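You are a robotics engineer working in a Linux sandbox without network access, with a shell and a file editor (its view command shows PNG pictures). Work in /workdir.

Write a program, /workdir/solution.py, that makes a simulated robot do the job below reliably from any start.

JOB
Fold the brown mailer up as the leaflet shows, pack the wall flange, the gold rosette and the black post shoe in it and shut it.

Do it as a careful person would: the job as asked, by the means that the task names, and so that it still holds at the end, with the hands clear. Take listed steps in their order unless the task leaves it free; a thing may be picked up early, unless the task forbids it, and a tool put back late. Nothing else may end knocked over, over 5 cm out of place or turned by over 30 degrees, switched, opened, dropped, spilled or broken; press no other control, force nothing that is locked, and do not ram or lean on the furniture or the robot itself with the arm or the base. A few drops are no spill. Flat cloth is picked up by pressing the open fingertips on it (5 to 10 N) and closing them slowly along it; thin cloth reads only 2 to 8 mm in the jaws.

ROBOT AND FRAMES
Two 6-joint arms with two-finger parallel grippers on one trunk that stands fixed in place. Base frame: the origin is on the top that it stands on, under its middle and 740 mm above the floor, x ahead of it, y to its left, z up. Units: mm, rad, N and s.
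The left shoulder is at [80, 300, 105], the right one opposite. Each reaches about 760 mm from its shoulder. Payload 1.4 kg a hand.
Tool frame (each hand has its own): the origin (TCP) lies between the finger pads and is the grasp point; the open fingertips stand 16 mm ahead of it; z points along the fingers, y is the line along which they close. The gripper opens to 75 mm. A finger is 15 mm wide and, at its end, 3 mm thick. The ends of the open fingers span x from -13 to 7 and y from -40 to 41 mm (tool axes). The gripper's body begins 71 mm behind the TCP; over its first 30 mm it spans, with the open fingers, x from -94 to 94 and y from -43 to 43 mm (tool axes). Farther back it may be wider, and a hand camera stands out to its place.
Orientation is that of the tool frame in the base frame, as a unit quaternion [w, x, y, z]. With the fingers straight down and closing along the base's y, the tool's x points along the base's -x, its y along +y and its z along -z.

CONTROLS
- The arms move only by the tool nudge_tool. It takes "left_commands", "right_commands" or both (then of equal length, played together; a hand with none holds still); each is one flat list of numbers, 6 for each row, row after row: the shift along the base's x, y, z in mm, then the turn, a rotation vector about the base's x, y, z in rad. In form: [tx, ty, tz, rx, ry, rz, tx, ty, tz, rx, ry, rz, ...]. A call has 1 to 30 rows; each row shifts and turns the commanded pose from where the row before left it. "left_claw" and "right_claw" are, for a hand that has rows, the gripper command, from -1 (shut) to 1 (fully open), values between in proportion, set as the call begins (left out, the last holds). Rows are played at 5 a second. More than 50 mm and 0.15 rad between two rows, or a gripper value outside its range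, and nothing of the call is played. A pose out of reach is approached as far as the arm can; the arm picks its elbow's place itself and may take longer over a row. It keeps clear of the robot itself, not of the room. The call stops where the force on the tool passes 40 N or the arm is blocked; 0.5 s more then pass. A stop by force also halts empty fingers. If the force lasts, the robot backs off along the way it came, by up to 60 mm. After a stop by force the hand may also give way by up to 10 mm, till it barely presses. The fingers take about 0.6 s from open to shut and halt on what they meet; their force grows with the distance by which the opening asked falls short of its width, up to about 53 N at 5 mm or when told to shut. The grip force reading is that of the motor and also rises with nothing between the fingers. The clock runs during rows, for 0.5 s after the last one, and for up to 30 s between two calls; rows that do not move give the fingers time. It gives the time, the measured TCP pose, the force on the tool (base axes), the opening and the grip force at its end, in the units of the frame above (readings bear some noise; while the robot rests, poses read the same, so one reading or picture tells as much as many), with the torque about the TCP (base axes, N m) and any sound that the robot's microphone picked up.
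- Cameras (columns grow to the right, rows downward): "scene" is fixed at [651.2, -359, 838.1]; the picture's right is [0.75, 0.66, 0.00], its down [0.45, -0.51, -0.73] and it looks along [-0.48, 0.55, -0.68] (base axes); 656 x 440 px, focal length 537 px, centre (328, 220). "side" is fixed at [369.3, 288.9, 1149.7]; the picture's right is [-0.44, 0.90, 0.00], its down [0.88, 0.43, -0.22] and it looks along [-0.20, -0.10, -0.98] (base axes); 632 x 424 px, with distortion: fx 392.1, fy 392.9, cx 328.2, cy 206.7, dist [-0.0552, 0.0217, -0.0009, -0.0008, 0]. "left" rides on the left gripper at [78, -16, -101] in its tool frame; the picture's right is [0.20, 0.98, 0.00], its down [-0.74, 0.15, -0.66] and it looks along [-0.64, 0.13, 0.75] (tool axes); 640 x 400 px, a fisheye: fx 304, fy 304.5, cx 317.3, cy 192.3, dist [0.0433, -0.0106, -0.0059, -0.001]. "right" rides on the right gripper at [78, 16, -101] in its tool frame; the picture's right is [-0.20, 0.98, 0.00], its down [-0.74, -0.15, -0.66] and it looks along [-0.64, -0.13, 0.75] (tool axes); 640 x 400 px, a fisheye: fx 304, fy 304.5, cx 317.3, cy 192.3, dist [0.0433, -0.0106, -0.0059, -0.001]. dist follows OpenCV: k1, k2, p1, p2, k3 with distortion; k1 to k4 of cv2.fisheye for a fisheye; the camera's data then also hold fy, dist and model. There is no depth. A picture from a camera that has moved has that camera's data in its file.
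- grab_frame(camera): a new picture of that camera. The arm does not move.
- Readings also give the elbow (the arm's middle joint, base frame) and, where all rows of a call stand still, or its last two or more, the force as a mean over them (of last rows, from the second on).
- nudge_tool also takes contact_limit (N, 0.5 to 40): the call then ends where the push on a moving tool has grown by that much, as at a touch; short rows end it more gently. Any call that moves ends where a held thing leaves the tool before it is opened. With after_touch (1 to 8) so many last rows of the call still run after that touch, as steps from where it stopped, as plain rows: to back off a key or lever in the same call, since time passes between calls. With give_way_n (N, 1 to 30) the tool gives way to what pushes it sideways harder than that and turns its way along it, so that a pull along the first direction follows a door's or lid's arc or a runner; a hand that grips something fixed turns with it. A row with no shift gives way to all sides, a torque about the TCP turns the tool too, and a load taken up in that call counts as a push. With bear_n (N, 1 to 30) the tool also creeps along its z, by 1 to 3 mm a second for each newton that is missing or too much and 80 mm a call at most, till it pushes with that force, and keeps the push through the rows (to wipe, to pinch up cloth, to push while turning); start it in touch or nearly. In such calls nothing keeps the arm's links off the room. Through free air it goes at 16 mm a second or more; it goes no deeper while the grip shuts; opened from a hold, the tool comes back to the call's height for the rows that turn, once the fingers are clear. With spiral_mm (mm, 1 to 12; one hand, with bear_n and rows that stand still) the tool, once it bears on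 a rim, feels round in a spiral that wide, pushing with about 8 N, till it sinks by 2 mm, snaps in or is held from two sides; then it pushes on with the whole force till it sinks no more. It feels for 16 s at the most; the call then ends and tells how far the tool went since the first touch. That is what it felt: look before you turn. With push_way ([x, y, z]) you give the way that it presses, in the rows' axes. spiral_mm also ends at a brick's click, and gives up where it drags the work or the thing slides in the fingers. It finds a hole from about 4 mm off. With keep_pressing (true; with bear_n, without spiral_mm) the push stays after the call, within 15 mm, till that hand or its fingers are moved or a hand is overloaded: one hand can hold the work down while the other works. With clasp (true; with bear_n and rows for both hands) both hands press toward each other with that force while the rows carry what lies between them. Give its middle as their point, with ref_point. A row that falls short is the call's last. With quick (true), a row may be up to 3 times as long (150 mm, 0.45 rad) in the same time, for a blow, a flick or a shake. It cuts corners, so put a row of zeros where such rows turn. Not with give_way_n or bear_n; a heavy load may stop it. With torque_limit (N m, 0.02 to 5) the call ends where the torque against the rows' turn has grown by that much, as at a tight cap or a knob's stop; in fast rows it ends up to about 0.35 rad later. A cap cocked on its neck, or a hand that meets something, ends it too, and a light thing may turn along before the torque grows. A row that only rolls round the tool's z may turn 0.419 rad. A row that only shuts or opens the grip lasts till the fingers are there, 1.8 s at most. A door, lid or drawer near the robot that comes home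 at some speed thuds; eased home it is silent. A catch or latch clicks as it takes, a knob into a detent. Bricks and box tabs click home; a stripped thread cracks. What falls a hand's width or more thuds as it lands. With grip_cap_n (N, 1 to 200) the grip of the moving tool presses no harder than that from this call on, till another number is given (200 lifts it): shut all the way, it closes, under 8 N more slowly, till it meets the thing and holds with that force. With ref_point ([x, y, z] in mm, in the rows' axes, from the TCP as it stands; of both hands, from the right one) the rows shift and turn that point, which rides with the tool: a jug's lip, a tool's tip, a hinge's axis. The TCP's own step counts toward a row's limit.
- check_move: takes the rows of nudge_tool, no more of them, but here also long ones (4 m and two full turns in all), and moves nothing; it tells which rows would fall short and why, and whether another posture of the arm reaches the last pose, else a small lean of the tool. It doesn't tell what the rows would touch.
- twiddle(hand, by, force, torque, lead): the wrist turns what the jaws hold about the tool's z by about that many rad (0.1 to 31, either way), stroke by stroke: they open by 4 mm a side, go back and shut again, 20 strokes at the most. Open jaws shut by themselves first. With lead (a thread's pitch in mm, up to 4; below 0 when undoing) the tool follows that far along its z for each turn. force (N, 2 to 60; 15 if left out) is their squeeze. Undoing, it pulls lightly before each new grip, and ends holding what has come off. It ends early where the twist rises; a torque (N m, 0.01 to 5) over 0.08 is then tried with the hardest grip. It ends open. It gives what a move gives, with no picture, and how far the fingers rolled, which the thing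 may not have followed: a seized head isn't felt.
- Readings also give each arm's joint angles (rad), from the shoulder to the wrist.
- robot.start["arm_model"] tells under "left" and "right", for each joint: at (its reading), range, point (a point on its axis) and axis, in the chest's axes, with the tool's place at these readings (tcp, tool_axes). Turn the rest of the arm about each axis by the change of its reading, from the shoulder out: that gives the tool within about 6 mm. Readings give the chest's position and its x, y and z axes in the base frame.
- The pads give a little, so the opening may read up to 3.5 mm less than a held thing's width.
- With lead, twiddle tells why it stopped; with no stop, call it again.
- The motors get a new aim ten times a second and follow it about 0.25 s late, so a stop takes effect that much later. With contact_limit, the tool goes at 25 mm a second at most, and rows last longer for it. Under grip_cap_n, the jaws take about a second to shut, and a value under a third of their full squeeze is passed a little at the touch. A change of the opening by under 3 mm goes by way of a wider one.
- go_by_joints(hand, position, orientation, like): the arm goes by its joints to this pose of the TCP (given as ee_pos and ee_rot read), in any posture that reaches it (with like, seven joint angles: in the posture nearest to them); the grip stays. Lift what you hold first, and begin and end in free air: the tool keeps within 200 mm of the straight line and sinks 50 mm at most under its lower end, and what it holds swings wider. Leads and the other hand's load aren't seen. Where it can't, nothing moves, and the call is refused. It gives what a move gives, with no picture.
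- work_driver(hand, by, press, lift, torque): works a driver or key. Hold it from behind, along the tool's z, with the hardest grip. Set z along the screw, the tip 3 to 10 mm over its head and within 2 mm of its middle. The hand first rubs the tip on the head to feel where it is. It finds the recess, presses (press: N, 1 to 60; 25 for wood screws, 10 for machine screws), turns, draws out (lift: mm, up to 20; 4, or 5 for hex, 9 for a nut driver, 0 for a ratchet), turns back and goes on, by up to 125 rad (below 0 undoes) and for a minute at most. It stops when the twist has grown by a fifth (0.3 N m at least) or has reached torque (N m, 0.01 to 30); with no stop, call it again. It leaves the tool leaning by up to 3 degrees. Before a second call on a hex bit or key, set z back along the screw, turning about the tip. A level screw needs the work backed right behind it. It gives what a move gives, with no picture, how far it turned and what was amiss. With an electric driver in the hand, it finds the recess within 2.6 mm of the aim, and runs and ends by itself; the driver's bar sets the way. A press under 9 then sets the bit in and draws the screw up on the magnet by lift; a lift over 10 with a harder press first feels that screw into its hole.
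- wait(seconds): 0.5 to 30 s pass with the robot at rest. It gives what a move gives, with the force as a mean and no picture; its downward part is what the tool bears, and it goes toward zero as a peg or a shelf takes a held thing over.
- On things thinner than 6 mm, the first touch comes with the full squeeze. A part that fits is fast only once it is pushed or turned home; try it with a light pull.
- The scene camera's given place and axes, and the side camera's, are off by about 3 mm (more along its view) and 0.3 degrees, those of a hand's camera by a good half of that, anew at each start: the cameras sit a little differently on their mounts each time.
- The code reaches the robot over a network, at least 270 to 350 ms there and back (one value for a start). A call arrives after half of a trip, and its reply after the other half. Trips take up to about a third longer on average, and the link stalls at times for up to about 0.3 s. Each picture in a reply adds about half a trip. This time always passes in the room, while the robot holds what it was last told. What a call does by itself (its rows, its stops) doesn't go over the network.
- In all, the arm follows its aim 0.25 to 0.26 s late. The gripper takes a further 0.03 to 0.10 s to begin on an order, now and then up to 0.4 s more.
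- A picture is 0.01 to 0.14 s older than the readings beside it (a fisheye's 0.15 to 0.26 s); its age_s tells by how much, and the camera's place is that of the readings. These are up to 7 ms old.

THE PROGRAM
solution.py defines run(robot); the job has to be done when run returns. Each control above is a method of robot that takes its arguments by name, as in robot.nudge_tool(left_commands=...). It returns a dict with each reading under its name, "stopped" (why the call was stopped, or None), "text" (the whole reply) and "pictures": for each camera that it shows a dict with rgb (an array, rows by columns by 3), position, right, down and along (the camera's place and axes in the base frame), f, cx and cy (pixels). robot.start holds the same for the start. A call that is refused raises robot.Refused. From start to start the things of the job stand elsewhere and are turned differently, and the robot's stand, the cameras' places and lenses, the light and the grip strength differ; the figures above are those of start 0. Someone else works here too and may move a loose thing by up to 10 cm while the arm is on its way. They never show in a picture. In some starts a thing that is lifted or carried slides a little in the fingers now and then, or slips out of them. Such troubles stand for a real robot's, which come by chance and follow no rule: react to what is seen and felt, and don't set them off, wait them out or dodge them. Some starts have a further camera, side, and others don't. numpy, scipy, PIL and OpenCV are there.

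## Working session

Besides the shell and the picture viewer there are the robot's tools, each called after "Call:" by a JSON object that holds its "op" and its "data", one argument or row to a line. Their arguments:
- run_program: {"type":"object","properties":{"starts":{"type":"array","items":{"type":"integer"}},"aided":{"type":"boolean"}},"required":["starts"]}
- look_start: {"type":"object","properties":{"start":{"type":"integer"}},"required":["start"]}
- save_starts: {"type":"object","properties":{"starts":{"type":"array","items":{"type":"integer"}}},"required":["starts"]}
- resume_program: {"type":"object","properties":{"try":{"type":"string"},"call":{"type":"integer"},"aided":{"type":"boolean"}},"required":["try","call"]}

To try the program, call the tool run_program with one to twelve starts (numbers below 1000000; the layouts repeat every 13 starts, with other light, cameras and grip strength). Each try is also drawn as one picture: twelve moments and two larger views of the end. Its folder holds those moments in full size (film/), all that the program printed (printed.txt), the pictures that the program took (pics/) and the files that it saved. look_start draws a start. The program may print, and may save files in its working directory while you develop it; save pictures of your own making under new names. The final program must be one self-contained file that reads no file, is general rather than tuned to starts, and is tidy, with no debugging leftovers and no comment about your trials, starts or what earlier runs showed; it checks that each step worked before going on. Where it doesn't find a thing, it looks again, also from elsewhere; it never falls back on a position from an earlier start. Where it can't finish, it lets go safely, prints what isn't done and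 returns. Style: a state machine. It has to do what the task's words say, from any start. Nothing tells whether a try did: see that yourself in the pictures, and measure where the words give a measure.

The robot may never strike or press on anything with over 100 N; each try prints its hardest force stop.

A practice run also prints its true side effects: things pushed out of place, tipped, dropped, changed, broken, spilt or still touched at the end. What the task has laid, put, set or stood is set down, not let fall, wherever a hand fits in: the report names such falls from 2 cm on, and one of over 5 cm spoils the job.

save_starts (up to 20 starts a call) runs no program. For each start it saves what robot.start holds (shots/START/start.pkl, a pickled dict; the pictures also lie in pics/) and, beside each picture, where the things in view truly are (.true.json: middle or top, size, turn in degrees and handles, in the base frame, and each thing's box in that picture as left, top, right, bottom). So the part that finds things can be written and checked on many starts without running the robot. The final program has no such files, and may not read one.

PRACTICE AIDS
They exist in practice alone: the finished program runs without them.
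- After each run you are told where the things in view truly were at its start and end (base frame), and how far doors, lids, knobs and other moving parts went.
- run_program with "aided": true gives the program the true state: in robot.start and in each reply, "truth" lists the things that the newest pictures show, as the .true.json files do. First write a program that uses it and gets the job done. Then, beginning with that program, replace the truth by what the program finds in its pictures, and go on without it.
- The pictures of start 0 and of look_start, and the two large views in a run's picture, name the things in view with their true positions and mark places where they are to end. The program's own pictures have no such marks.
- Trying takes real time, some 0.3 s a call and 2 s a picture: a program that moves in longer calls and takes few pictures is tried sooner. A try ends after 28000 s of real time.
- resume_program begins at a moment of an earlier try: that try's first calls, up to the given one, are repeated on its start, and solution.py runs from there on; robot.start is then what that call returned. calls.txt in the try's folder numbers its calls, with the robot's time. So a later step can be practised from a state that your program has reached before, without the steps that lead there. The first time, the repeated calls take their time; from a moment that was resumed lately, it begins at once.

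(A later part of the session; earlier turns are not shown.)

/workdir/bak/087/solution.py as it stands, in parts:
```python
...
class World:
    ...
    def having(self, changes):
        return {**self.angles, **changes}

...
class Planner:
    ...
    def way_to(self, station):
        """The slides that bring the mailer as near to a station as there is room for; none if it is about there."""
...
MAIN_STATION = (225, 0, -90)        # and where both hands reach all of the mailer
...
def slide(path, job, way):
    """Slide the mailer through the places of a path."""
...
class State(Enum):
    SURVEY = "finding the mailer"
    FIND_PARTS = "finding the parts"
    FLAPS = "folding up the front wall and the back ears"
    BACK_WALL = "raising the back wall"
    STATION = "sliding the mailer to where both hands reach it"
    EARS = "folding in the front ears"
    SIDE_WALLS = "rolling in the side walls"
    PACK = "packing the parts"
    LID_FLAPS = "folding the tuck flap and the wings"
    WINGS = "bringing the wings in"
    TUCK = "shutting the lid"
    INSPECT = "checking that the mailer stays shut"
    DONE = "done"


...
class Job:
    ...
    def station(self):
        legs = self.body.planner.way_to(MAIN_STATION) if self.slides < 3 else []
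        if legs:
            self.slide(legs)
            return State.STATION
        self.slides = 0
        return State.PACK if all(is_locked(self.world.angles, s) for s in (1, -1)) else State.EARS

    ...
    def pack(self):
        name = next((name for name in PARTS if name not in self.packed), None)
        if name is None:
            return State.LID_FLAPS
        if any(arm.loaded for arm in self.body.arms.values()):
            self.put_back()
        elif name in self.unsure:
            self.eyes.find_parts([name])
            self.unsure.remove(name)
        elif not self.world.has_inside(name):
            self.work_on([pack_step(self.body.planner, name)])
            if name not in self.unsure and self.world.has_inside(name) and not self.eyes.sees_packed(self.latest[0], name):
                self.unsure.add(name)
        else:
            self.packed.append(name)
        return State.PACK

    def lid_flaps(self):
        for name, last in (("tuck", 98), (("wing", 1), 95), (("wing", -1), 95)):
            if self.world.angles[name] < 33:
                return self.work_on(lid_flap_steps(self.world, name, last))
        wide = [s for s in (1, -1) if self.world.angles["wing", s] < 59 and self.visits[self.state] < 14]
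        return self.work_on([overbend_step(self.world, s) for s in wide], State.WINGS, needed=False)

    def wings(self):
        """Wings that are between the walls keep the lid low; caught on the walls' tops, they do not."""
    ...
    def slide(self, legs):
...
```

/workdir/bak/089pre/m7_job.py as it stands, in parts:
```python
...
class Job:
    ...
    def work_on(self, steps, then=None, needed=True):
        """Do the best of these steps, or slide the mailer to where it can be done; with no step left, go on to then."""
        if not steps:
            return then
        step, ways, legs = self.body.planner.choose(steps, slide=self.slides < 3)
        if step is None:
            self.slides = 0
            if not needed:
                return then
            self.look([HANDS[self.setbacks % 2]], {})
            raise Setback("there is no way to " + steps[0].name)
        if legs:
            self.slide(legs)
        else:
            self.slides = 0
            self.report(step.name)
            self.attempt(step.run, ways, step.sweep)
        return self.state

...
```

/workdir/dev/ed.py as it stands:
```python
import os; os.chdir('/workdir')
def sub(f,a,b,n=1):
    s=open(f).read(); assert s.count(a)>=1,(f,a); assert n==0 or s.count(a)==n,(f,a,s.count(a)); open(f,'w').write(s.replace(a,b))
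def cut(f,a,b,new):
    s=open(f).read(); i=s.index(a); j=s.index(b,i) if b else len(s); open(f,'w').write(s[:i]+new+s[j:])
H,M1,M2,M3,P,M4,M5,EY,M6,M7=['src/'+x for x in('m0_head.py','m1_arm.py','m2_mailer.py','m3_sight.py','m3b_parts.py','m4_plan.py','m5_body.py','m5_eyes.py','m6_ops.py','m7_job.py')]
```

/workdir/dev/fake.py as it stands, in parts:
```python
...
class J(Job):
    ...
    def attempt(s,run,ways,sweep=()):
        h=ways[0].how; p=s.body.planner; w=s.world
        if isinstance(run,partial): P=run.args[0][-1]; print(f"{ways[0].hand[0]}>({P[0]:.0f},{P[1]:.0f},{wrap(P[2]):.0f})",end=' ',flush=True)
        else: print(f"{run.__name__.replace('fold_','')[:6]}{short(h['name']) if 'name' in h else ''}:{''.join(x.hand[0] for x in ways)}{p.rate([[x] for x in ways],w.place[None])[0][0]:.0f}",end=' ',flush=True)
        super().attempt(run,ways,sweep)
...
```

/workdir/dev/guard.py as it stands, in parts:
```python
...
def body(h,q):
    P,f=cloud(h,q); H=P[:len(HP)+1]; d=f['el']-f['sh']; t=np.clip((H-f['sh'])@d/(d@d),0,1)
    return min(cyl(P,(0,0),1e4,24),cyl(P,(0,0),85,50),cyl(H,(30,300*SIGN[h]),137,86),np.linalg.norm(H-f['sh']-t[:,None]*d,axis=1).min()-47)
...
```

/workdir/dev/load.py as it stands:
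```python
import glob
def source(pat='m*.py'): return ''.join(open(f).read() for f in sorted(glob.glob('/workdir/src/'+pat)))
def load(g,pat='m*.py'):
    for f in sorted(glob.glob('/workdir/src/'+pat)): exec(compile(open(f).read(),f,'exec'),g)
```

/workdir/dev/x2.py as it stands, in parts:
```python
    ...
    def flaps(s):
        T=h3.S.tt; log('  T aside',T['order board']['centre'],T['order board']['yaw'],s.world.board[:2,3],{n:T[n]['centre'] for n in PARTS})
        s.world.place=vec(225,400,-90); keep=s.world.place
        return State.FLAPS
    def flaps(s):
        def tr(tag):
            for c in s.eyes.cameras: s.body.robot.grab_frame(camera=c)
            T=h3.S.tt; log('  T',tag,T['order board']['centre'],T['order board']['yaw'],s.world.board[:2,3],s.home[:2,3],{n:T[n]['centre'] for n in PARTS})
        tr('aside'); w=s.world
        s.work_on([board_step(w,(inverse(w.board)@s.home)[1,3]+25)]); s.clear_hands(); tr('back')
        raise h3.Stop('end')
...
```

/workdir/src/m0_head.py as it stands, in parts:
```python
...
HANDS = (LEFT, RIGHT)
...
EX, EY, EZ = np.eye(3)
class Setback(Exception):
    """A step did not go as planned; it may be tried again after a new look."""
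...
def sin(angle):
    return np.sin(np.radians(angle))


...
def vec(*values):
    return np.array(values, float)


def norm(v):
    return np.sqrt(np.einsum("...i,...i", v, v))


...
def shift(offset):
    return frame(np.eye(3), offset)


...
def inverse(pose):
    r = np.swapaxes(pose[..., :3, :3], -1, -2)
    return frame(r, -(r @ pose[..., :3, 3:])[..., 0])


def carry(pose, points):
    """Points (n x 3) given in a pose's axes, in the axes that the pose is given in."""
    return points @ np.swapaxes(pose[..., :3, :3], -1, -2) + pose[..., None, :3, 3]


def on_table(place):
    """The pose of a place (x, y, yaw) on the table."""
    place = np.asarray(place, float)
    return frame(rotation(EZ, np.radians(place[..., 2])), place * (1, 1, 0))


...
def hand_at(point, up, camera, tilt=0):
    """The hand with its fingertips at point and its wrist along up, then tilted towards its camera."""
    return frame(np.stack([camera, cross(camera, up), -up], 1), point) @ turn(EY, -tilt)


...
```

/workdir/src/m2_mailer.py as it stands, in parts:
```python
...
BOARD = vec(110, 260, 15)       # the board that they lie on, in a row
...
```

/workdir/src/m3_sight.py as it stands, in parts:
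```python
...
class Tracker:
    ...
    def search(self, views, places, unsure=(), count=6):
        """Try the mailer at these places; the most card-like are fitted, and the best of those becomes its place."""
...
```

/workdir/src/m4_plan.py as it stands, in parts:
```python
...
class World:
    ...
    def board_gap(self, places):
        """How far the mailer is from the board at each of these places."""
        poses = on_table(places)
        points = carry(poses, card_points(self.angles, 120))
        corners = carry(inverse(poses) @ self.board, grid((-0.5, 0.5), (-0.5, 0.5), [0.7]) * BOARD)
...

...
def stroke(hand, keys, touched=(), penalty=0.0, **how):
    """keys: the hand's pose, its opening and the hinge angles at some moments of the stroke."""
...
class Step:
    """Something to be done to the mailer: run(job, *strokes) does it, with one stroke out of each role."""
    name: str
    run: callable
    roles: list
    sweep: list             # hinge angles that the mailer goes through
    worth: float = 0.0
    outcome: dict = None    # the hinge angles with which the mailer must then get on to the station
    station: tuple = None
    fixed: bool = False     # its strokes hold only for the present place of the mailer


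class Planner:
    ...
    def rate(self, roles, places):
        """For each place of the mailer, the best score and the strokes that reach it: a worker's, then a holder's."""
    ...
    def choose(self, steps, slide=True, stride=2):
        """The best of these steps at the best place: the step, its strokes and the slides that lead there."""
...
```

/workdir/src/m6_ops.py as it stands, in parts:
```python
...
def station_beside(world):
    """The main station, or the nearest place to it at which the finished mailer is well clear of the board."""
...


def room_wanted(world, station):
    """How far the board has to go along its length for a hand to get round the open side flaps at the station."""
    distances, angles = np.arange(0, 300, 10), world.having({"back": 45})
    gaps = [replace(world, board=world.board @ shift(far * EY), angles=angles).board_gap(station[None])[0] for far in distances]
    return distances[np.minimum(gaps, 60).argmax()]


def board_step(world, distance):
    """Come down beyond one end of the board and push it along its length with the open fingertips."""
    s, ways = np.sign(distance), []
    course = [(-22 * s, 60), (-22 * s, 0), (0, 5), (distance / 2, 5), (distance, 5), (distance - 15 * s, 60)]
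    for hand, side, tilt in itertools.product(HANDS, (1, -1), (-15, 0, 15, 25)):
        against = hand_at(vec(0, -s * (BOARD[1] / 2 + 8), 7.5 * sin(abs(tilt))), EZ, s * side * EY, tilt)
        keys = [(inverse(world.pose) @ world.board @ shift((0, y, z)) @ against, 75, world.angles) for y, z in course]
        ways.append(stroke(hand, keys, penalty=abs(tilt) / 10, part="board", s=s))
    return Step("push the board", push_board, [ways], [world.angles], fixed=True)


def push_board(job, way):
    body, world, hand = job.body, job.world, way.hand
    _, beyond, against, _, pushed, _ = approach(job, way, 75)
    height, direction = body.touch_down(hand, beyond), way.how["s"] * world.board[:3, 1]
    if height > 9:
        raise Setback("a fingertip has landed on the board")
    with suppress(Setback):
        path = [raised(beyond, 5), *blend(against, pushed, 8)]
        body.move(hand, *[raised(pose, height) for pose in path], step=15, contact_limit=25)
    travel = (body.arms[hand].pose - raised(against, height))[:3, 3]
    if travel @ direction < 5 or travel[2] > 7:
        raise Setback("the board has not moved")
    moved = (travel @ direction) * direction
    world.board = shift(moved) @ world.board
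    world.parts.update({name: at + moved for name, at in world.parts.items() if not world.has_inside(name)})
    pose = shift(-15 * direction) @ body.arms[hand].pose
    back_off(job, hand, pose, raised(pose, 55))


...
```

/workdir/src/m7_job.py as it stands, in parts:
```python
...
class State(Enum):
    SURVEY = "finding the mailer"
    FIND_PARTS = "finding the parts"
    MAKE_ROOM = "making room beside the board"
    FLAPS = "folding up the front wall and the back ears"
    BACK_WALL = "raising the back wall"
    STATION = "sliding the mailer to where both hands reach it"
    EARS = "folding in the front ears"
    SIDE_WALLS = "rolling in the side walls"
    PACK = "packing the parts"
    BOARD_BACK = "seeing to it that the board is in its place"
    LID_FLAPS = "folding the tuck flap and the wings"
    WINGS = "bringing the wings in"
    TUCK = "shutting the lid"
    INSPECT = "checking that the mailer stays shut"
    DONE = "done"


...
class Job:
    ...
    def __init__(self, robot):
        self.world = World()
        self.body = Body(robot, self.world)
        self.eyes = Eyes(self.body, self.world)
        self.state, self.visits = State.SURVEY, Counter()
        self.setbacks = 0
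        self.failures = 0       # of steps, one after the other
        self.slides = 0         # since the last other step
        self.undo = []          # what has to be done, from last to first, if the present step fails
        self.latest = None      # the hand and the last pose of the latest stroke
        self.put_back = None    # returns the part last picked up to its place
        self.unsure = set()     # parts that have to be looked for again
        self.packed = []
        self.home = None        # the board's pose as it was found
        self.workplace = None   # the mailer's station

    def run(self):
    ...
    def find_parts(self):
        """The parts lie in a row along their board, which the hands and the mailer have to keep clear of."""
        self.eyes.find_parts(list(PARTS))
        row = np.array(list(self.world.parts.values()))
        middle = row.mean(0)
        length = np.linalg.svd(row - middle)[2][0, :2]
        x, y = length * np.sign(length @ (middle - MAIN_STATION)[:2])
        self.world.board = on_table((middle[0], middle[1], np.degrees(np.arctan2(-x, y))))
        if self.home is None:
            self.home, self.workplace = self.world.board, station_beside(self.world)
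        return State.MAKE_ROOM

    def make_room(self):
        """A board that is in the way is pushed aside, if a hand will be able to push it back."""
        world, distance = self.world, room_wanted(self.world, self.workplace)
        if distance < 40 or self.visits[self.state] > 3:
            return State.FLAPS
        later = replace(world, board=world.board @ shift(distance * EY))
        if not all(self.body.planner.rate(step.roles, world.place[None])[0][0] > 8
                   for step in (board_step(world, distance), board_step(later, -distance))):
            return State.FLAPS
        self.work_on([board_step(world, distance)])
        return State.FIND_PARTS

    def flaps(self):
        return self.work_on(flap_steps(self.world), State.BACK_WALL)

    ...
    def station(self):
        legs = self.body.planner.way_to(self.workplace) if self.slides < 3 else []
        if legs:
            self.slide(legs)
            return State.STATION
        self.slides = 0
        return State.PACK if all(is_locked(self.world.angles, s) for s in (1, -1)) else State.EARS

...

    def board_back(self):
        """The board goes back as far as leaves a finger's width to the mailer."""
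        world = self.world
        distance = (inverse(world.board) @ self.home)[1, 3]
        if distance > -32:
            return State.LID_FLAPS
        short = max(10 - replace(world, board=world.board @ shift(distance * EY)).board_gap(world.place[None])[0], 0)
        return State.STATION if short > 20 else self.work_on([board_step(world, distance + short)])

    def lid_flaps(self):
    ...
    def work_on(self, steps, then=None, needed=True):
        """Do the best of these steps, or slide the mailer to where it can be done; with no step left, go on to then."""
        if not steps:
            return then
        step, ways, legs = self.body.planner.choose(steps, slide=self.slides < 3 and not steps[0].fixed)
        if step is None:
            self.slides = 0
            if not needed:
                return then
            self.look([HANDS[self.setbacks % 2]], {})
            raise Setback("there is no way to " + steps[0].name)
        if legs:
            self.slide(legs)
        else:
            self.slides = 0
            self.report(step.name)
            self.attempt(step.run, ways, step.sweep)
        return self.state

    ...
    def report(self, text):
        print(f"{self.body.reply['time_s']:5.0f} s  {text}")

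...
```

Call:
{"op": "run_program", "data": {
  "starts": [8,11],
  "aided": true
}}

```text
start 8: the program ran to its end; ended at 151 s after 93 calls; force stops 0; side effects: order board was pushed out of place; picture: runs/089_start8/film.png
truly, at the start (base frame, mm): brown mailer middle [136.0, 109.0, 2.0], turned -100.0 degrees; wall flange middle [252.0, -291.0, 24.0], turned -10.0 degrees; brown mailer inside top [140.0, 108.0, 3.0], turned -100.0 degrees; gold rosette middle [266.0, -207.0, 24.0], turned -10.0 degrees; black post shoe middle [281.0, -124.0, 23.0], turned -10.0 degrees; brown mailer left lid wing middle [334.0, 190.0, 2.0], turned to 0.0 degrees (shut 90.0, open 0.0); order board middle [266.0, -207.0, 8.0], turned -10.0 degrees; brown mailer left back ear middle [245.0, 212.0, 2.0], turned to 0.0 degrees (shut 90.0, open 0.0); leaflet middle [538.0, 112.0, 133.0], turned -87.0 degrees; brown mailer left inner wall middle [171.0, 317.0, 2.0], turned to 0.0 degrees (shut 90.0, open 0.0); brown mailer tuck flap middle [401.0, 64.0, 2.0], turned to -0.0 degrees (shut 90.0, open 0.0); brown mailer lid middle [316.0, 79.0, 2.0], turned to -0.0 degrees (shut 90.0, open 0.0); brown mailer left wall top middle [165.0, 279.0, 2.0], turned to 0.0 degrees (shut 90.0, open 0.0); brown mailer left outer wall middle [158.0, 241.0, 2.0], turned to -0.0 degrees (shut 90.0, open 0.0); brown mailer back wall middle [227.0, 94.0, 2.0], turned to -0.0 degrees (shut 90.0, open 0.0); brown mailer right lid wing middle [297.0, -33.0, 2.0], turned to 0.0 degrees (shut 90.0, open 0.0)
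truly, at the end (base frame, mm): brown mailer middle [136.0, 109.0, 2.0], turned -100.0 degrees; wall flange middle [238.0, -464.0, 24.0], turned -9.0 degrees; brown mailer inside top [140.0, 108.0, 3.0], turned -100.0 degrees; gold rosette middle [251.0, -380.0, 24.0], turned -9.0 degrees; black post shoe middle [264.0, -296.0, 23.0], turned -9.0 degrees; order board middle [251.0, -380.0, 8.0], turned -9.0 degrees; brown mailer left inner wall middle [171.0, 317.0, 2.0], turned to 0.0 degrees (shut 90.0, open 0.0); brown mailer left wall top middle [165.0, 279.0, 2.0], turned to 0.0 degrees (shut 90.0, open 0.0); brown mailer left back ear middle [245.0, 212.0, 2.0], turned to 0.0 degrees (shut 90.0, open 0.0); brown mailer left lid wing middle [334.0, 190.0, 2.0], turned to -0.0 degrees (shut 90.0, open 0.0); brown mailer left outer wall middle [158.0, 241.0, 2.0], turned to 0.0 degrees (shut 90.0, open 0.0); brown mailer left front ear middle [66.0, 242.0, 2.0], turned to 0.0 degrees (shut 90.0, open 0.0); brown mailer back wall middle [227.0, 94.0, 2.0], turned to -0.0 degrees (shut 90.0, open 0.0); brown mailer lid middle [316.0, 79.0, 2.0], turned to 0.2 degrees (shut 90.0, open 0.0); leaflet middle [538.0, 112.0, 133.0], turned -87.0 degrees; brown mailer tuck flap middle [401.0, 64.0, 2.0], turned to -0.0 degrees (shut 90.0, open 0.0)
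truly, parts that move: brown mailer left lid wing turns from 90 (shut) to 0 (open) degrees: 0 at the start, 0 to 0 on the way, -0 at the end; brown mailer left back ear turns from 90 (shut) to 0 (open) degrees: 0 at the start, 0 to 0 on the way, 0 at the end; brown mailer left inner wall turns from 90 (shut) to 0 (open) degrees: 0 at the start, 0 to 0 on the way, 0 at the end; brown mailer tuck flap turns from 90 (shut) to 0 (open) degrees: -0 at the start, -0 to -0 on the way, -0 at the end; brown mailer lid turns from 90 (shut) to 0 (open) degrees: -0 at the start, -0 to 0.2 on the way, 0.2 at the end; brown mailer left wall top turns from 90 (shut) to 0 (open) degrees: 0 at the start, 0 to 0 on the way, 0 at the end; brown mailer left outer wall turns from 90 (shut) to 0 (open) degrees: -0 at the start, -0 to -0 on the way, 0 at the end; brown mailer back wall turns from 90 (shut) to 0 (open) degrees: -0 at the start, -0 to -0 on the way, -0 at the end

start 11: the program ran to its end; ended at 110 s after 67 calls; force stops 0; side effects: none; picture: runs/089_start11/film.png
truly, at the start (base frame, mm): brown mailer middle [140.0, 79.0, 2.0], turned -74.0 degrees; wall flange middle [344.0, -350.0, 24.0], turned 25.0 degrees; brown mailer inside top [144.0, 80.0, 3.0], turned -74.0 degrees; gold rosette middle [307.0, -273.0, 24.0], turned 25.0 degrees; black post shoe middle [271.0, -196.0, 23.0], turned 25.0 degrees; order board middle [307.0, -273.0, 8.0], turned 25.0 degrees; brown mailer left lid wing middle [283.0, 239.0, 2.0], turned to 0.0 degrees (shut 90.0, open 0.0); brown mailer tuck flap middle [398.0, 155.0, 2.0], turned to -0.0 degrees (shut 90.0, open 0.0); leaflet middle [540.0, 131.0, 133.0], turned -89.0 degrees; brown mailer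 lid middle [315.0, 130.0, 2.0], turned to -0.0 degrees (shut 90.0, open 0.0); brown mailer left back ear middle [193.0, 220.0, 2.0], turned to 0.0 degrees (shut 90.0, open 0.0); brown mailer back wall middle [228.0, 105.0, 2.0], turned to -0.0 degrees (shut 90.0, open 0.0); brown mailer right inner wall middle [199.0, -123.0, 2.0], turned to 0.0 degrees (shut 90.0, open 0.0); brown mailer right lid wing middle [347.0, 21.0, 2.0], turned to 0.0 degrees (shut 90.0, open 0.0); brown mailer right wall top middle [188.0, -87.0, 2.0], turned to 0.0 degrees (shut 90.0, open 0.0); brown mailer left outer wall middle [102.0, 208.0, 2.0], turned to -0.0 degrees (shut 90.0, open 0.0)
truly, at the end (base frame, mm): brown mailer middle [140.0, 79.0, 2.0], turned -74.0 degrees; wall flange middle [344.0, -350.0, 24.0], turned 25.0 degrees; brown mailer inside top [144.0, 80.0, 3.0], turned -74.0 degrees; gold rosette middle [307.0, -273.0, 24.0], turned 25.0 degrees; black post shoe middle [271.0, -196.0, 23.0], turned 25.0 degrees; order board middle [307.0, -273.0, 8.0], turned 25.0 degrees; brown mailer left lid wing middle [283.0, 239.0, 2.0], turned to 0.0 degrees (shut 90.0, open 0.0); brown mailer left back ear middle [193.0, 220.0, 2.0], turned to 0.0 degrees (shut 90.0, open 0.0); brown mailer left inner wall middle [81.0, 282.0, 2.0], turned to 0.0 degrees (shut 90.0, open 0.0); brown mailer left wall top middle [91.0, 245.0, 2.0], turned to 0.0 degrees (shut 90.0, open 0.0); brown mailer tuck flap middle [398.0, 155.0, 2.0], turned to -0.0 degrees (shut 90.0, open 0.0); brown mailer lid middle [315.0, 130.0, 2.0], turned to -0.0 degrees (shut 90.0, open 0.0); brown mailer left outer wall middle [102.0, 208.0, 2.0], turned to -0.0 degrees (shut 90.0, open 0.0); brown mailer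 right inner wall middle [199.0, -123.0, 2.0], turned to 0.0 degrees (shut 90.0, open 0.0); brown mailer back wall middle [228.0, 105.0, 2.0], turned to -0.0 degrees (shut 90.0, open 0.0); leaflet middle [540.0, 131.0, 133.0], turned -89.0 degrees
truly, parts that move: brown mailer left lid wing turns from 90 (shut) to 0 (open) degrees: 0 at the start, 0 to 0 on the way, 0 at the end; brown mailer tuck flap turns from 90 (shut) to 0 (open) degrees: -0 at the start, -0 to -0 on the way, -0 at the end; brown mailer lid turns from 90 (shut) to 0 (open) degrees: -0 at the start, -0 to -0 on the way, -0 at the end; brown mailer left back ear turns from 90 (shut) to 0 (open) degrees: 0 at the start, 0 to 0 on the way, 0 at the end; brown mailer back wall turns from 90 (shut) to 0 (open) degrees: -0 at the start, -0 to -0 on the way, -0 at the end; brown mailer right inner wall turns from 90 (shut) to 0 (open) degrees: 0 at the start, 0 to 0 on the way, 0 at the end; brown mailer right lid wing turns from 90 (shut) to 0 (open) degrees: 0 at the start, 0 to 0 on the way, 0 at the end; brown mailer right wall top turns from 90 (shut) to 0 (open) degrees: 0 at the start, 0 to 0 on the way, 0 at the end
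```

```bash
cd /workdir; for s in 8 11; do echo == $s; sed -n '/FIND_PARTS/,$p' runs/089_start$s/log.txt | cut -c1-260 | grep -v '^  u' | head -70; done
```

```text
== 8
## 43 FIND_PARTS t54 wall48 cpu5
  p 45 scsi gold rosette [ 272.  -208.7   15. ] 0.68 err [ 6.  -1.7  0. ]
  p 45 scsi black post shoe [ 285.3 -122.7   15. ] 0.75 err [4.3 1.3 0. ]
  p 45 scsi wall flange [ 288.  -125.3   15. ] 0.73 err [ 36.  165.7   0. ]
  . 46 travel<view_of R (421,201,127.0)(388,137,104.8) u(.68,-.53,.50) F(-1,1,0) w75.1 g0 
  . 47 travel<view_of R (416,196,123.7)(383,132,102.0) u(.70,-.53,.49) F(0,2,1) w75.1 g0 
  p 49 ri gold rosette [ 278.  -204.1   15. ] 0.70 err [12.   2.9  0. ]
  p 49 ri black post shoe [ 290.7 -122.7   15. ] 0.74 err [9.7 1.3 0. ]
  p 49 ri wall flange [ 260.7 -292.7   15. ] 0.69 err [ 8.7 -1.7  0. ]
## 49 MAKE_ROOM t64 wall57 cpu7
  . 51 travel<view_of L (-80,39,110.2)(-77,113,113.0) u(-.87,.02,.49) F(-1,1,1) w74.9 g0 
  = 53 t72 look (141,107,-100) err 5,-2,0.3 
!! 53    72 s  setback in making room beside the board: there is no way to push the board
  . 55 travel<view_of R (187,107,141.0)(201,34,129.4) u(.94,.13,.32) F(1,1,0) w75.1 g0 
  = 57 t78 look (141,108,-101) err 5,-1,-1.0  back=-3
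!! 57    78 s  setback in making room beside the board: there is no way to push the board
> 57 push_board 28 right m25 s=1 [123. 190.   0.]
  . 58 travel<park L (-389,92,147.1)(-330,139,147.3) u(.25,-.32,.91) F(0,1,-1) w74.9 g0 
  . 59 travel<approach R (121,150,60.1)(120,225,60.6) u(.01,-.01,1.00) F(3,-2,-1) w75.1 g0 
  . 61 approach<push_board R (119,149,61.4)(118,224,62.0) u(.00,-.01,1.00) F(2,-2,-0) w75.1 g0 
  . 63 push_board<attempt R (120,150,0.5)(119,225,1.1) u(.00,-.01,1.00) F(1,-1,6) w75.1 g0 
  . 64 push_board<attempt R (323,157,5.2)(322,232,6.7) u(.03,-.02,1.00) F(-4,1,1) w75.1 g0 
  . 65 back_off<push_board R (304,155,56.7)(303,230,58.1) u(.04,-.02,1.00) F(1,-0,-1) w75.1 g0 
  . 67 travel<view_of R (143,161,155.0)(182,108,118.6) u(.86,.43,.29) F(1,0,0) w75.1 g0 
  = 69 t110 look (145,105,-99) err 9,-4,0.7  lid=3
## 69 FIND_PARTS t110 wall93 cpu12
  . 70 travel<view_of R (456,154,139.2)(416,217,141.1) u(-.46,-.31,.83) F(2,-0,-0) w75.1 g0 
  . 71 travel<view_of R (461,154,140.2)(422,218,140.6) u(-.47,-.30,.83) F(-1,0,1) w75.1 g0 
  p 73 ri gold rosette [ 261.1 -381.    15. ] 0.74 err [10.1 -1.   0. ]
  p 73 ri black post shoe [ 272.4 -296.3   15. ] 0.81 err [ 8.4 -0.3  0. ]
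  p 73 ri wall flange [ 247.8 -466.3   15. ] 0.72 err [ 9.8 -2.3  0. ]
## 73 MAKE_ROOM t119 wall98 cpu12
## 73 FLAPS t119 wall98 cpu12
  T aside [251.0, -380.0, 8.0] -9.0 [ 260.4 -381.2] [ 276.5 -206.5] {'wall flange': [238.0, -464.0, 24.0], 'gold rosette': [251.0, -380.0, 24.0], 'black post shoe': [264.0, -296.0, 23.0]}
  . 79 travel<view_of L (-81,38,110.1)(-78,113,113.0) u(-.87,.02,.49) F(-0,-0,0) w74.9 g0 
  = 81 t127 look (142,107,-100) err 6,-2,0.1 
!! 81   127 s  setback in folding up the front wall and the back ears: there is no way to push the board
  T aside [251.0, -380.0, 8.0] -9.0 [ 260.4 -381.2] [ 276.5 -206.5] {'wall flange': [238.0, -464.0, 24.0], 'gold rosette': [251.0, -380.0, 24.0], 'black post shoe': [264.0, -296.0, 23.0]}
  . 87 travel<view_of R (176,117,230.0)(194,45,215.4) u(.90,.14,.41) F(1,1,2) w75.1 g0 
  . 88 travel<view_of R (190,112,145.0)(204,39,131.9) u(.94,.12,.33) F(-0,0,1) w75.1 g0 
  . 89 travel<view_of R (188,112,144.0)(202,40,130.8) u(.94,.12,.32) F(1,3,0) w75.1 g0 
  = 91 t142 look (142,106,-99) err 6,-3,0.8 
!! 91   142 s  setback in folding up the front wall and the back ears: there is no way to push the board
  . 92 travel<park L (-387,107,146.5)(-327,152,147.0) u(.24,-.33,.91) F(1,-1,-2) w74.9 g0 
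  . 93 travel<park R (471,280,148.8)(542,256,148.3) u(-.13,-.40,.91) F(0,-3,-2) w75.1 g0 
!! 93 Stopped: too much went wrong in folding up the front wall and the back ears. Not done: folding up the front wall and the back ears; raising the back wall; sliding the mailer to where both hands reach it; folding in the front ears; rolling in the side wal
END 93 FLAPS t151 wall126 cpu15 setbacks 4 rss239
== 11
## 40 FIND_PARTS t60 wall52 cpu5
  p 42 scsi gold rosette [ 310. -274.   15.] 0.70 err [ 3. -1.  0.]
  p 42 scsi black post shoe [ 271.3 -196.    15. ] 0.85 err [0.3 0.  0. ]
  p 42 scsi wall flange [ 272.  -198.7   15. ] 0.83 err [-72.  151.3   0. ]
  . 43 travel<view_of R (475,31,172.7)(411,-7,166.7) u(.29,-.60,.75) F(1,1,1) w74.9 g0 
  p 45 ri gold rosette [ 306.7 -276.    15. ] 0.68 err [-0.3 -3.   0. ]
  p 45 ri black post shoe [ 269.3 -201.3   15. ] 0.78 err [-1.7 -5.3  0. ]
  p 45 ri wall flange [ 341.3 -353.3   15. ] 0.71 err [-2.7 -3.3  0. ]
## 45 MAKE_ROOM t70 wall60 cpu7
  . 47 travel<view_of L (-107,150,125.9)(-108,219,96.3) u(-.81,.22,.54) F(-0,0,1) w74.6 g0 
  = 49 t80 look (141,77,-74) err 1,-2,0.2 
!! 49    80 s  setback in making room beside the board: there is no way to push the board
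  . 51 travel<view_of R (242,99,125.5)(231,25,117.3) u(.93,-.18,.33) F(3,-0,0) w74.9 g0 
  = 53 t87 look (141,76,-74) err 1,-3,0.4 
!! 53    87 s  setback in making room beside the board: there is no way to push the board
  . 55 travel<view_of L (-106,151,125.8)(-107,219,96.2) u(-.81,.22,.54) F(1,-1,1) w74.6 g0 
  = 57 t92 look (141,77,-74) err 1,-2,0.2 
!! 57    92 s  setback in making room beside the board: there is no way to push the board
## 57 FLAPS t92 wall82 cpu14
  T aside [307.0, -273.0, 8.0] 25.0 [ 305.8 -276.9] [ 305.8 -276.9] {'wall flange': [344.0, -350.0, 24.0], 'gold rosette': [307.0, -273.0, 24.0], 'black post shoe': [271.0, -196.0, 23.0]}
  . 63 travel<view_of R (242,99,125.5)(231,25,117.1) u(.93,-.18,.33) F(0,0,-0) w74.9 g0 
  = 65 t100 look (141,77,-73) err 1,-2,0.5 
!! 65   100 s  setback in folding up the front wall and the back ears: there is no way to push the board
  . 66 travel<park L (-334,270,148.5)(-261,284,148.7) u(.08,-.40,.91) F(1,-1,-2) w74.6 g0 
  . 67 travel<park R (521,57,146.7)(574,4,146.2) u(-.29,-.30,.91) F(-2,-0,-2) w74.9 g0 
!! 67 Stopped: too much went wrong in folding up the front wall and the back ears. Not done: folding up the front wall and the back ears; raising the back wall; sliding the mailer to where both hands reach it; folding in the front ears; rolling in the side wal
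END 67 FLAPS t110 wall95 cpu16 setbacks 4 rss239
```

```bash
cd /workdir; cat > dev/e1.py <<'E'
from ed import *
sub(M4,'''    fixed: bool = False     # its strokes hold only for the present place of the mailer
''','')
sub(M7,'choose(steps, slide=self.slides < 3 and not steps[0].fixed)','choose(steps, slide=self.slides < 3)')
cut(M6,'def board_step(world, distance):','def push_board(job, way):','''def best_push(planner, board, distance):
    """The best way, if any, to come down beyond one end of the board and push it along with the open fingertips."""
    world, s, ways = planner.world, np.sign(distance), []
    course = [(-22 * s, 60), (-22 * s, 0), (0, 5), (distance / 2, 5), (distance, 5), (distance - 15 * s, 60)]
    for hand, side, tilt in itertools.product(HANDS, (1, -1), (-15, 0, 15, 25)):
        against = hand_at(vec(0, -s * (BOARD[1] / 2 + 8), 7.5 * sin(abs(tilt))), EZ, s * side * EY, tilt)
        keys = [(inverse(world.pose) @ board @ shift((0, y, z)) @ against, 75, world.angles) for y, z in course]
        ways.append(stroke(hand, keys, penalty=abs(tilt) / 10, part="board", s=s))
    scores, chosen = planner.rate([ways], world.place[None])
    return chosen[0][0] if scores[0] > 5 else None


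''')
cut(M7,'''        later = replace(world, board=world.board @ shift(distance * EY))''','    def flaps(self)','''        there, back = (best_push(self.body.planner, world.board @ shift(first * EY), last - first)
                       for first, last in ((0, distance), (distance, 0)))
        if not (there and back):
            return State.FLAPS
        self.report("push the board aside")
        self.attempt(push_board, [there])
        return State.FIND_PARTS

''')
sub(M7,'''        return State.STATION if short > 20 else self.work_on([board_step(world, distance + short)])
''','''        if short > 20:
            return State.STATION
        way = best_push(self.body.planner, world.board, distance + short)
        if way is None:
            raise Setback("there is no way to push the board back")
        self.report("push the board back")
        self.attempt(push_board, [way])
        return State.BOARD_BACK
''')
E
python3 dev/e1.py; (timeout 400 ./R dev/fake.py 8 > /tmp/f8.txt 2>&1 &  timeout 400 ./R dev/fake.py 11 > /tmp/f11.txt 2>&1; wait); cat /tmp/f8.txt /tmp/f11.txt
```

```text
8 [ 136.  109. -100.] | | push_b:r29 | | | priseRBe:l27 priseLBe:l21 creaseLBe:l17 l>(136,208,-172) r>(208,274,104) prisefront:l25 r>(154,76,140) creasefront:l18 creasefront:r17 l>(190,43,32) creaseRBe:l20 l>(118,10,-88) creaseLBe:r19 | raise_LBe:l14 | r>(225,50,-90) | front_RFe:rl13 front_RFe:rl13 priseLi:l18 l>(189,83,-126) front_LFe:lr22 front_LFe:lr13 l>(207,182,-90) priseRi:l20 | l>(207,83,-78) roll_i:rl14 l>(207,-49,-102) roll_i:lr15 | l>(225,50,-90) | pack:r19 pack:r20 pack:r19 | push_b:r28 | lid_fltuck:rl19 lid_flRw:rl10 l>(153,-49,-102) lid_flLw:lr9 overbeLw:lr10 r>(171,-16,-102) overbeRw:rl10 | bring_Rw:rl19 | tuck_i:rl23 | | The mailer is folded, packed and shut.
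   calls 613 sim 1426s cpu 171s
11 [140.  79. -74.] | | push_b:r29 | | | priseRBe:l27 creaseRBe:r15 r>(158,145,-38) prisefront:l27 r>(140,178,-14) l>(194,46,46) creasefront:r21 r>(230,112,82) creasefront:l21 l>(122,13,-86) creaseRBe:l19 priseLBe:r18 creaseLBe:l17 creaseLBe:r19 | raise_LBe:l14 | r>(225,0,-90) | front_LFe:lr10 front_LFe:lr13 priseRi:r14 front_RFe:rl10 front_RFe:rl13 priseLi:l14 | roll_i:lr14 roll_i:rl12 | | pack:r19 pack:r20 pack:r19 | push_b:r27 | lid_fltuck:rl9 lid_flRw:rl9 lid_flLw:lr9 overbeRw:rl10 overbeLw:lr10 | bring_Rw:rl19 | tuck_i:rl25 | | The mailer is folded, packed and shut.
   calls 552 sim 1286s cpu 153s
```

```bash
cd /workdir; grep -E '^(>|!!)' runs/086_start15607/log.txt | awk '{printf "%s %s %s %s | ", $3,$4,$5,$6}' | cut -c1-1500; echo; grep -E '^(>|!!)' runs/086_start15612/log.txt | awk '{printf "%s %s %s %s | ", $3,$4,$5,$6}' | cut -c1-1500
```

```text
prise 27 right m24 | prise 17 right m19 | crease 15 left m13 | slide left LBe (137,-78,-56) | slide left LBe (173,-78,-32) | slide left LBe (190,-76,-32) | prise 23 left m24 | Setback in folding up | slide left LBe (144,-61,-46) | slide left LBe (162,-94,-130) | slide left LBe (181,-90,-142) | prise 27 right m24 | prise 27 right m24 | crease 12 left m11 | slide left front (195,-54,-153) | slide left front (181,-26,-141) | crease 17 right m15 | slide left LBe (112,-65,-93) | crease 18 right m16 | slide left LBe (131,-1,-94) | crease 17 right m15 | crease 15 left m13 | raise_back_wall 16 right m14 | slide right front (225,0,-90) | fold_front_ear 13 right m11 | fold_front_ear 17 right m14 | fold_front_ear 10 left m11 | fold_front_ear 17 left m14 | prise 12 right m14 | prise 9 left m14 | roll_in 15 left m13 | roll_in 13 right m11 | pack 27 right m24 | pack 28 right m25 | pack 24 right m21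 | fold_lid_flap 14 left m21 | slide left wall (229,90,-89) | fold_lid_flap 16 right m13 | slide left wall (171,-15,-89) | fold_lid_flap 7 left m8 | Setback in folding the | slide left wall (204,-11,-101) | fold_lid_flap 9 left m8 | overbend 8 left m17 | overbend 11 right m19 | bring_wings_in 17 right m20 | shut 26 right m24 | reopen 15 left m18 | tuck_in 25 right m24 | reopen 14 left m15 | tuck_in 25 right m24 | reopen 14 left m15 | tuck_in 25 right m24 | Setback in shutting the | tuck_in 25 right m24 | Setback in shutting the | Setback in shutting the | Setback in shutting the | Setback in shut

prise 27 right m24 | crease 18 left m17 | slide left LBe (151,-113,-132) | prise 27 right m24 | prise 22 right m20 | crease 17 right m15 | slide left front (193,-79,-145) | crease 21 right m18 | slide left LBe (120,-13,-85) | prise 22 left m24 | crease 18 right m16 | crease 19 left m17 | crease 15 right m13 | raise_back_wall 14 right m12 | slide left front (225,0,-90) | fold_front_ear 13 left m11 | fold_front_ear 17 left m14 | prise 11 right m14 | slide left front (202,162,-101) | fold_front_ear 22 right m19 | fold_front_ear 12 right m10 | prise 7 left m10 | Setback in folding in | slide right front (166,56,-124) | prise 16 left m14 | slide left front (205,-42,-100) | roll_in 15 left m13 | slide left wall (200,59,-72) | roll_in 15 right m13 | slide left wall (225,0,-90) | pack 24 right m21 | pack 24 right m21 | pack 22 right m19 | fold_lid_flap 16 right m21 | fold_lid_flap 10 right m9 | fold_lid_flap 8 left m9 | overbend 11 left m17 | overbend 8 right m17 | bring_wings_in 19 right m16 | tuck_in 25 left m24 | The mailer is folded, | 
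```

```bash
cd /workdir; cat > dev/e1.py <<'E'
from ed import *
sub(M6,'(BOARD[1] / 2 + 8)','(BOARD[1] / 2 + 4)')
sub(M6,'[(-22 * s, 60), (-22 * s, 0),','[(-26 * s, 60), (-26 * s, 0),')
sub(M6,'''def room_wanted(world, station):
    """How far the board has to go along its length for a hand to get round the open side flaps at the station."""
    distances, angles = np.arange(0, 300, 10), world.having({"back": 45})
    gaps = [replace(world, board=world.board @ shift(far * EY), angles=angles).board_gap(station[None])[0] for far in distances]
''','''def room_wanted(world):
    """How far the board has to go along its length for a hand to get round the open side flaps at the main station."""
    distances, angles, station = np.arange(0, 300, 10), world.having({"back": 45}), np.array([MAIN_STATION])
    gaps = [replace(world, board=world.board @ shift(far * EY), angles=angles).board_gap(station)[0] for far in distances]
''')
sub(M7,'''        self.workplace = None   # the mailer's station
''','')
sub(M7,'self.home, self.workplace = self.world.board, station_beside(self.world)','self.home = self.world.board')
sub(M7,'room_wanted(self.world, self.workplace)','room_wanted(self.world)')
sub(M7,'way_to(self.workplace)','way_to(MAIN_STATION)')
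sub(M7,'''            return State.BOARD_BACK
        if any(arm''','''            return State.LID_FLAPS
        if any(arm''')
sub(M7,'''    BOARD_BACK = "seeing to it that the board is in its place"
    LID_FLAPS = "folding the tuck flap and the wings"
''','''    LID_FLAPS = "folding the tuck flap and the wings"
    BOARD_BACK = "seeing to it that the board is in its place"
''')
cut(M7,'    def board_back(self):','    def lid_flaps(self):','')
sub(M7,'''for s in wide], State.WINGS, needed=False)

''','''for s in wide], State.BOARD_BACK, needed=False)

    def board_back(self):
        """The board goes back while the mailer can still be slid out of its way, and stops short of touching it."""
        world, planner = self.world, self.body.planner
        distance = (inverse(world.board) @ self.home)[1, 3]
        if distance > -36:
            return State.WINGS
        later = replace(world, board=world.board @ shift(distance * EY))
        short = max(10 - later.board_gap(world.place[None])[0], 0)
        legs = planner.way_to(station_beside(later)) if short > 12 and self.slides < 3 else []
        if legs:
            self.slide(legs)
            return State.BOARD_BACK
        self.slides = 0
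        way = best_push(planner, world.board, distance + short)
        if way is None or short > 28:
            raise Setback("there is no way to push the board back")
        self.report("push the board back")
        self.attempt(push_board, [way])
        return State.LID_FLAPS

''')
E
python3 dev/e1.py; (timeout 400 ./R dev/fake.py 8 > /tmp/f8.txt 2>&1 &  timeout 400 ./R dev/fake.py 11 > /tmp/f11.txt 2>&1; wait); cat /tmp/f8.txt /tmp/f11.txt; ./B; awk 'length>128' solution.py; python3 -m pyflakes solution.py 2>&1 | head
```

```text
8 [ 136.  109. -100.] | | push_b:r29 | | | priseRBe:l27 priseLBe:l21 creaseLBe:l17 l>(136,208,-172) r>(208,274,104) prisefront:l25 r>(154,76,140) creasefront:l18 creasefront:r17 l>(190,43,32) creaseRBe:l20 l>(118,10,-88) creaseLBe:r19 | raise_LBe:l14 | r>(225,0,-90) | front_LFe:lr10 front_LFe:lr13 priseRi:r14 front_RFe:rl10 front_RFe:rl13 priseLi:l14 | roll_i:lr14 roll_i:rl12 | | pack:r19 pack:r20 pack:r19 | lid_fltuck:rl9 lid_flRw:rl9 lid_flLw:lr9 overbeRw:rl10 overbeLw:lr10 | r>(225,50,-90) push_b:r28 | | | bring_Rw:rl17 | tuck_i:lr25 | | The mailer is folded, packed and shut.
   calls 551 sim 1284s cpu 140s
11 [140.  79. -74.] | | push_b:r29 | | | priseRBe:l27 creaseRBe:r15 r>(158,145,-38) prisefront:l27 r>(140,178,-14) l>(194,46,46) creasefront:r21 r>(230,112,82) creasefront:l21 l>(122,13,-86) creaseRBe:l19 priseLBe:r18 creaseLBe:l17 creaseLBe:r19 | raise_LBe:l14 | r>(225,0,-90) | front_LFe:lr10 front_LFe:lr13 priseRi:r14 front_RFe:rl10 front_RFe:rl13 priseLi:l14 | roll_i:lr14 roll_i:rl12 | | pack:r19 pack:r20 pack:r19 | lid_fltuck:rl9 lid_flRw:rl9 lid_flLw:lr9 overbeRw:rl10 overbeLw:lr10 | push_b:r26 | | | bring_Rw:rl19 | tuck_i:rl25 | | The mailer is folded, packed and shut.
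   calls 553 sim 1290s cpu 149s
  2794  17483 139627 /workdir/solution.py
                                  self.board_gap(places) - 7, self.footing(places) + (AMPLE if self.angles["back"] < 30 else 10)])
python3.13: No module named pyflakes
```

```bash
cd /workdir; ./L 88 16908 108 125 2>/dev/null | cut -c1-200 | head -24; echo; ./L 88 16908 325 342 2>/dev/null | cut -c1-200 | grep prise | head -14; echo;  ./L 88 18211 416 442 2>/dev/null | cut -c1-200 | grep -v '^  u' | head -30
```

```text
--- /workdir/runs/088_start16908
  u 108 lele ok  153/208  left  0.2s
  = 108 t194 look (152,306,-172) err -1,-3,0.2  LBe=62
> 108 prise 26 left m24 front roll=46 [-78. -93.   3.]
  . 109 travel<approach L (-77,-129,47.5)(-77,-54,48.0) u(-.01,-.01,1.00) F(-0,-0,1) w74.9 g0 
  u 110 le ok  66/114  left  0.1s
  . 112 prise<attempt L (-79,-131,0.6)(-79,-56,4.7) u(.00,-.05,1.00) F(-0,0,9) w75.1 g0 
  . 113 prise<attempt L (-79,-132,0.0)(-79,-58,2.3) u(-.00,-.03,1.00) F(-1,6,24) w74.1 g0 
  . 114 prise<attempt L (-79,-128,-0.2)(-79,-60,2.0) u(-.00,-.03,1.00) F(-1,1,22) w68.0 g9 
  . 115 prise<attempt L (-80,-128,-0.2)(-79,-59,2.0) u(-.00,-.03,1.00) F(-0,-1,24) w68.2 g14 
  . 116 prise<attempt L (-80,-85,32.0)(-82,-56,4.2) u(.00,.69,.73) F(-2,1,7) w40.5 g0 
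  . 118 prise<attempt L (-81,-108,61.9)(-81,-58,6.1) u(.01,.74,.67) F(0,-1,1) w74.9 g0 
  . 119 back_off<prise L (-78,-91,93.7)(-77,-39,39.3) u(-.01,.73,.69) F(0,-0,-1) w75.0 g0 
  . 121 travel<view_of L (-10,51,73.0)(-81,60,52.5) u(-.29,-.60,.75) F(-1,-1,-1) w75.0 g0 
  u 125 lelescsi ok  642/778 ['front'] left  0.5s
  = 125 t234 look (152,305,-172) err -1,-3,0.5  front=9 LBe=60
> 125 prise 26 left m24 front roll=46 [-78. -93.   3.]

> 325 prise 27 left m24 RBe roll=46 [123.  86.   3.]
  . 329 prise<attempt L (158,85,-0.9)(91,84,3.1) u(.06,-.01,1.00) F(0,-2,6) w67.1 g0 
  . 330 prise<attempt L (157,83,-2.6)(91,82,1.4) u(.06,-.01,1.00) F(-2,-0,24) w66.4 g0 
  . 331 prise<attempt L (148,83,-2.3)(97,83,0.3) u(.05,.00,1.00) F(0,-1,24) w51.2 g14 
  . 332 prise<attempt L (148,83,-2.5)(97,82,0.2) u(.05,.00,1.00) F(1,-1,23) w50.8 g13 
  . 333 prise<attempt L (126,84,36.5)(96,83,5.6) u(-.72,.00,.70) F(3,-0,14) w43.2 g13 
  . 335 prise<attempt L (136,84,49.7)(94,83,4.5) u(-.73,-.00,.68) F(2,-1,0) w61.7 g0 
  . 336 back_off<prise L (118,85,80.2)(74,85,36.4) u(-.71,-.00,.70) F(1,0,-2) w61.7 g0 

--- /workdir/runs/088_start18211
  = 416 t923 look (185,45,-36) err 5,-6,-0.3  front=92 lid=3 RFe=-24 RBe=85/89! LFe=-24 LBe=90
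## 416 BACK_WALL t923 wall889 cpu159
> 416 slide left front (203,111,84)
  . 417 travel<approach L (76,-35,89.4)(76,-59,91.9) u(-.01,.10,.99) F(-1,0,0) w24.4 g0 
  . 418 travel<approach L (79,-36,89.3)(79,-60,91.7) u(-.00,.10,1.00) F(-3,1,-2) w24.4 g0 
  . 421 get_round<take_hold L (80,-41,46.6)(80,-65,49.0) u(-.01,.10,1.00) F(0,1,0) w24.4 g0 
  . 422 pinch<take_hold L (79,-51,45.3)(79,-53,45.6) u(-.00,.09,1.00) F(0,0,0) w2.9 g16 
  . 423 pinch<take_hold L (79,-51,45.3)(79,-54,45.6) u(-.00,.09,1.00) F(-0,1,0) w2.5 g50 
  . 424 slide<attempt L (-16,157,45.1)(-13,158,45.4) u(-.09,-.06,.99) F(-0,0,1) w2.5 g50 
  . 425 let_go<slide L (76,-42,43.4)(76,-66,45.7) u(-.00,.10,1.00) F(0,0,-0) w23.8 g0 
  . 426 back_off<let_go L (76,-38,84.9)(75,-62,86.9) u(-.01,.09,1.00) F(0,0,-0) w23.8 g0 
  . 428 travel<view_of L (41,52,119.8)(-12,3,140.3) u(.58,-.30,.76) F(0,1,1) w75.2 g0 
  = 430 t955 look (206,110,83) err 5,-6,-0.4  front=91 RFe=-24/-18! RBe=86/60! LFe=-24 LBe=91
> 430 slide left front (167,210,-156)
  . 431 travel<approach L (-45,-60,92.3)(-45,-37,89.9) u(.00,.10,.99) F(3,0,-1) w23.4 g0 
  . 434 get_round<take_hold L (-46,-64,49.0)(-46,-41,46.5) u(.01,.10,.99) F(1,2,1) w23.4 g0 
  . 435 pinch<take_hold L (-46,-54,45.6)(-46,-51,45.3) u(.01,.10,.99) F(1,0,-0) w2.8 g17 
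  . 436 pinch<take_hold L (-46,-54,45.6)(-46,-51,45.3) u(.01,.10,.99) F(-0,-0,0) w2.6 g50 
  . 437 slide<attempt L (167,-1,45.2)(165,-2,45.1) u(-.11,.10,.99) F(-1,-4,-1) w2.6 g50 
  . 438 let_go<slide L (-58,-58,44.8)(-58,-33,42.7) u(.05,.09,1.00) F(-1,0,0) w24.5 g1 
  . 439 back_off<let_go L (-57,-54,86.7)(-57,-29,84.4) u(.05,.09,.99) F(0,-1,-1) w24.6 g0 
  = 442 t977 look (218,210,-151) err 2,-7,0.2  front=93 RFe=-26/-107! RBe=71/65! LFe=-23 LBe=87
## 442 FLAPS t977 wall949 cpu163
> 442 slide left LBe (128,45,-91)
```

```bash
cd /workdir; cat > /tmp/t2.py <<'E'
import sys; sys.path.insert(0,'/workdir/dev')
from d import *
import re,glob
N={'front':['front',('front ear',1),('front ear',-1)],'RBe':[('back ear',1)],'LBe':[('back ear',-1)],'Ri':[('inner',1)],'Li':[('inner',-1)]}
rows=[]
for f in sorted(glob.glob('/workdir/runs/0[78]*_start*/log.txt')):
    place=None; pend=None
    for l in open(f):
        m=re.match(r'  = \d+ t\d+ \w+ \((-?\d+),(-?\d+),(-?\d+)\)',l)
        if m:
            place=vec(*map(float,m.groups()))
            if pend:
                a=re.search(' '+pend[0]+r'=(-?\d+)(/(-?\d+))?',l); rows.append(pend+(int(a[3] or a[1]) if a else 0,f.split('/')[3])); pend=None
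        m=re.match(r'> \d+ prise \d+ (\w+) m\d+ (\w+) roll=(\d+)',l)
        if m and place is not None and m[2] in N:
            P=np.vstack([np.vstack([a+(b-a)*t for t in np.linspace(0,1,12)]) for n in N[m[2]] for a,b in zip(PANELS[n].outline,np.roll(PANELS[n].outline,1,0))])
            W=carry(on_table(place),np.c_[P,np.zeros(len(P))]); D=np.c_[W[:,0]-55,np.abs(W[:,1])-300]; i=norm(D).argmin()
            pend=(m[2],int(m[3]),round(norm(D).min()),tuple(int(x) for x in D[i]),round(norm(W[:,:2]).min()))
for r in sorted(rows,key=lambda r:r[2])[:34]: print(r)
print('pole')
for r in sorted(rows,key=lambda r:r[4])[:10]: print(r)
E
./R /tmp/t2.py
```

```text
('front', 46, 44, (-6, 43), 339, 13, '088_start16908')
('front', 46, 45, (-5, 44), 341, 16, '088_start16908')
('front', 46, 46, (-5, 45), 342, 10, '088_start16908')
('front', 46, 48, (-4, 47), 344, 9, '088_start16908')
('front', 46, 49, (-4, 48), 345, 9, '088_start16908')
('front', 46, 107, (-33, -101), 67, 34, '082_start14307')
('front', 46, 107, (-48, -95), 74, 22, '082_start14312')
('front', 46, 109, (-35, -103), 64, 23, '077_start20')
('front', 46, 109, (-37, -102), 63, 41, '077_start20')
('front', 46, 109, (-34, -103), 65, 16, '082_start14307')
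('front', 46, 109, (-49, -96), 73, 41, '082_start14312')
('front', 46, 113, (111, -21), 205, 24, '076_start0')
('front', 46, 115, (112, -24), 206, 24, '081_start1300')
('front', 46, 115, (113, -20), 207, 21, '086_start15600')
('front', 46, 117, (115, -20), 209, 24, '077_start13')
('Ri', 40, 117, (103, -54), 235, 18, '077_start5')
('LBe', 40, 117, (98, -63), 249, 22, '081_start39011')
('LBe', 40, 119, (101, -63), 251, 22, '076_start11')
('front', 46, 120, (118, -19), 212, 25, '082_start14300')
('Li', 34, 120, (106, -54), 237, 12, '086_start15603')
('Ri', 34, 121, (109, -53), 239, 13, '082_start14301')
('Li', 34, 121, (103, -62), 229, 16, '082_start14309')
('Ri', 34, 121, (108, -55), 237, 15, '086_start15603')
('LBe', 40, 122, (104, -64), 251, 21, '077_start11')
('Li', 40, 122, (107, -57), 235, 19, '077_start3')
('Ri', 34, 122, (111, -49), 242, 15, '082_start14309')
('Ri', 34, 122, (107, -56), 236, 14, '086_start15606')
('Li', 40, 123, (111, -51), 242, 16, '077_start5')
('Li', 40, 123, (110, -54), 239, 19, '081_start2601')
('Li', 34, 123, (108, -57), 236, 15, '082_start14301')
('Ri', 34, 123, (110, -55), 238, 15, '082_start14304')
('Li', 34, 123, (108, -57), 236, 15, '082_start14304')
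('Li', 34, 123, (111, -51), 242, 14, '082_start14306')
('Li', 40, 123, (109, -55), 238, 15, '086_start15609')
pole
('front', 46, 170, (-23, -168), 55, 27, '086_start15607')
('front', 46, 169, (-23, -167), 56, 0, '086_start15607')
('front', 46, 124, (-35, -118), 57, 28, '076_start7')
('front', 46, 124, (-34, -118), 58, 6, '076_start7')
('front', 46, 131, (-42, -124), 58, 23, '081_start52012')
('front', 46, 131, (-41, -124), 58, 23, '088_start18211')
('front', 46, 172, (-21, -170), 59, 39, '076_start12')
('front', 46, 171, (-21, -169), 59, 40, '077_start12')
('front', 46, 136, (75, -113), 59, 0, '086_start15607')
('front', 46, 169, (-22, -167), 60, 21, '076_start12')
```

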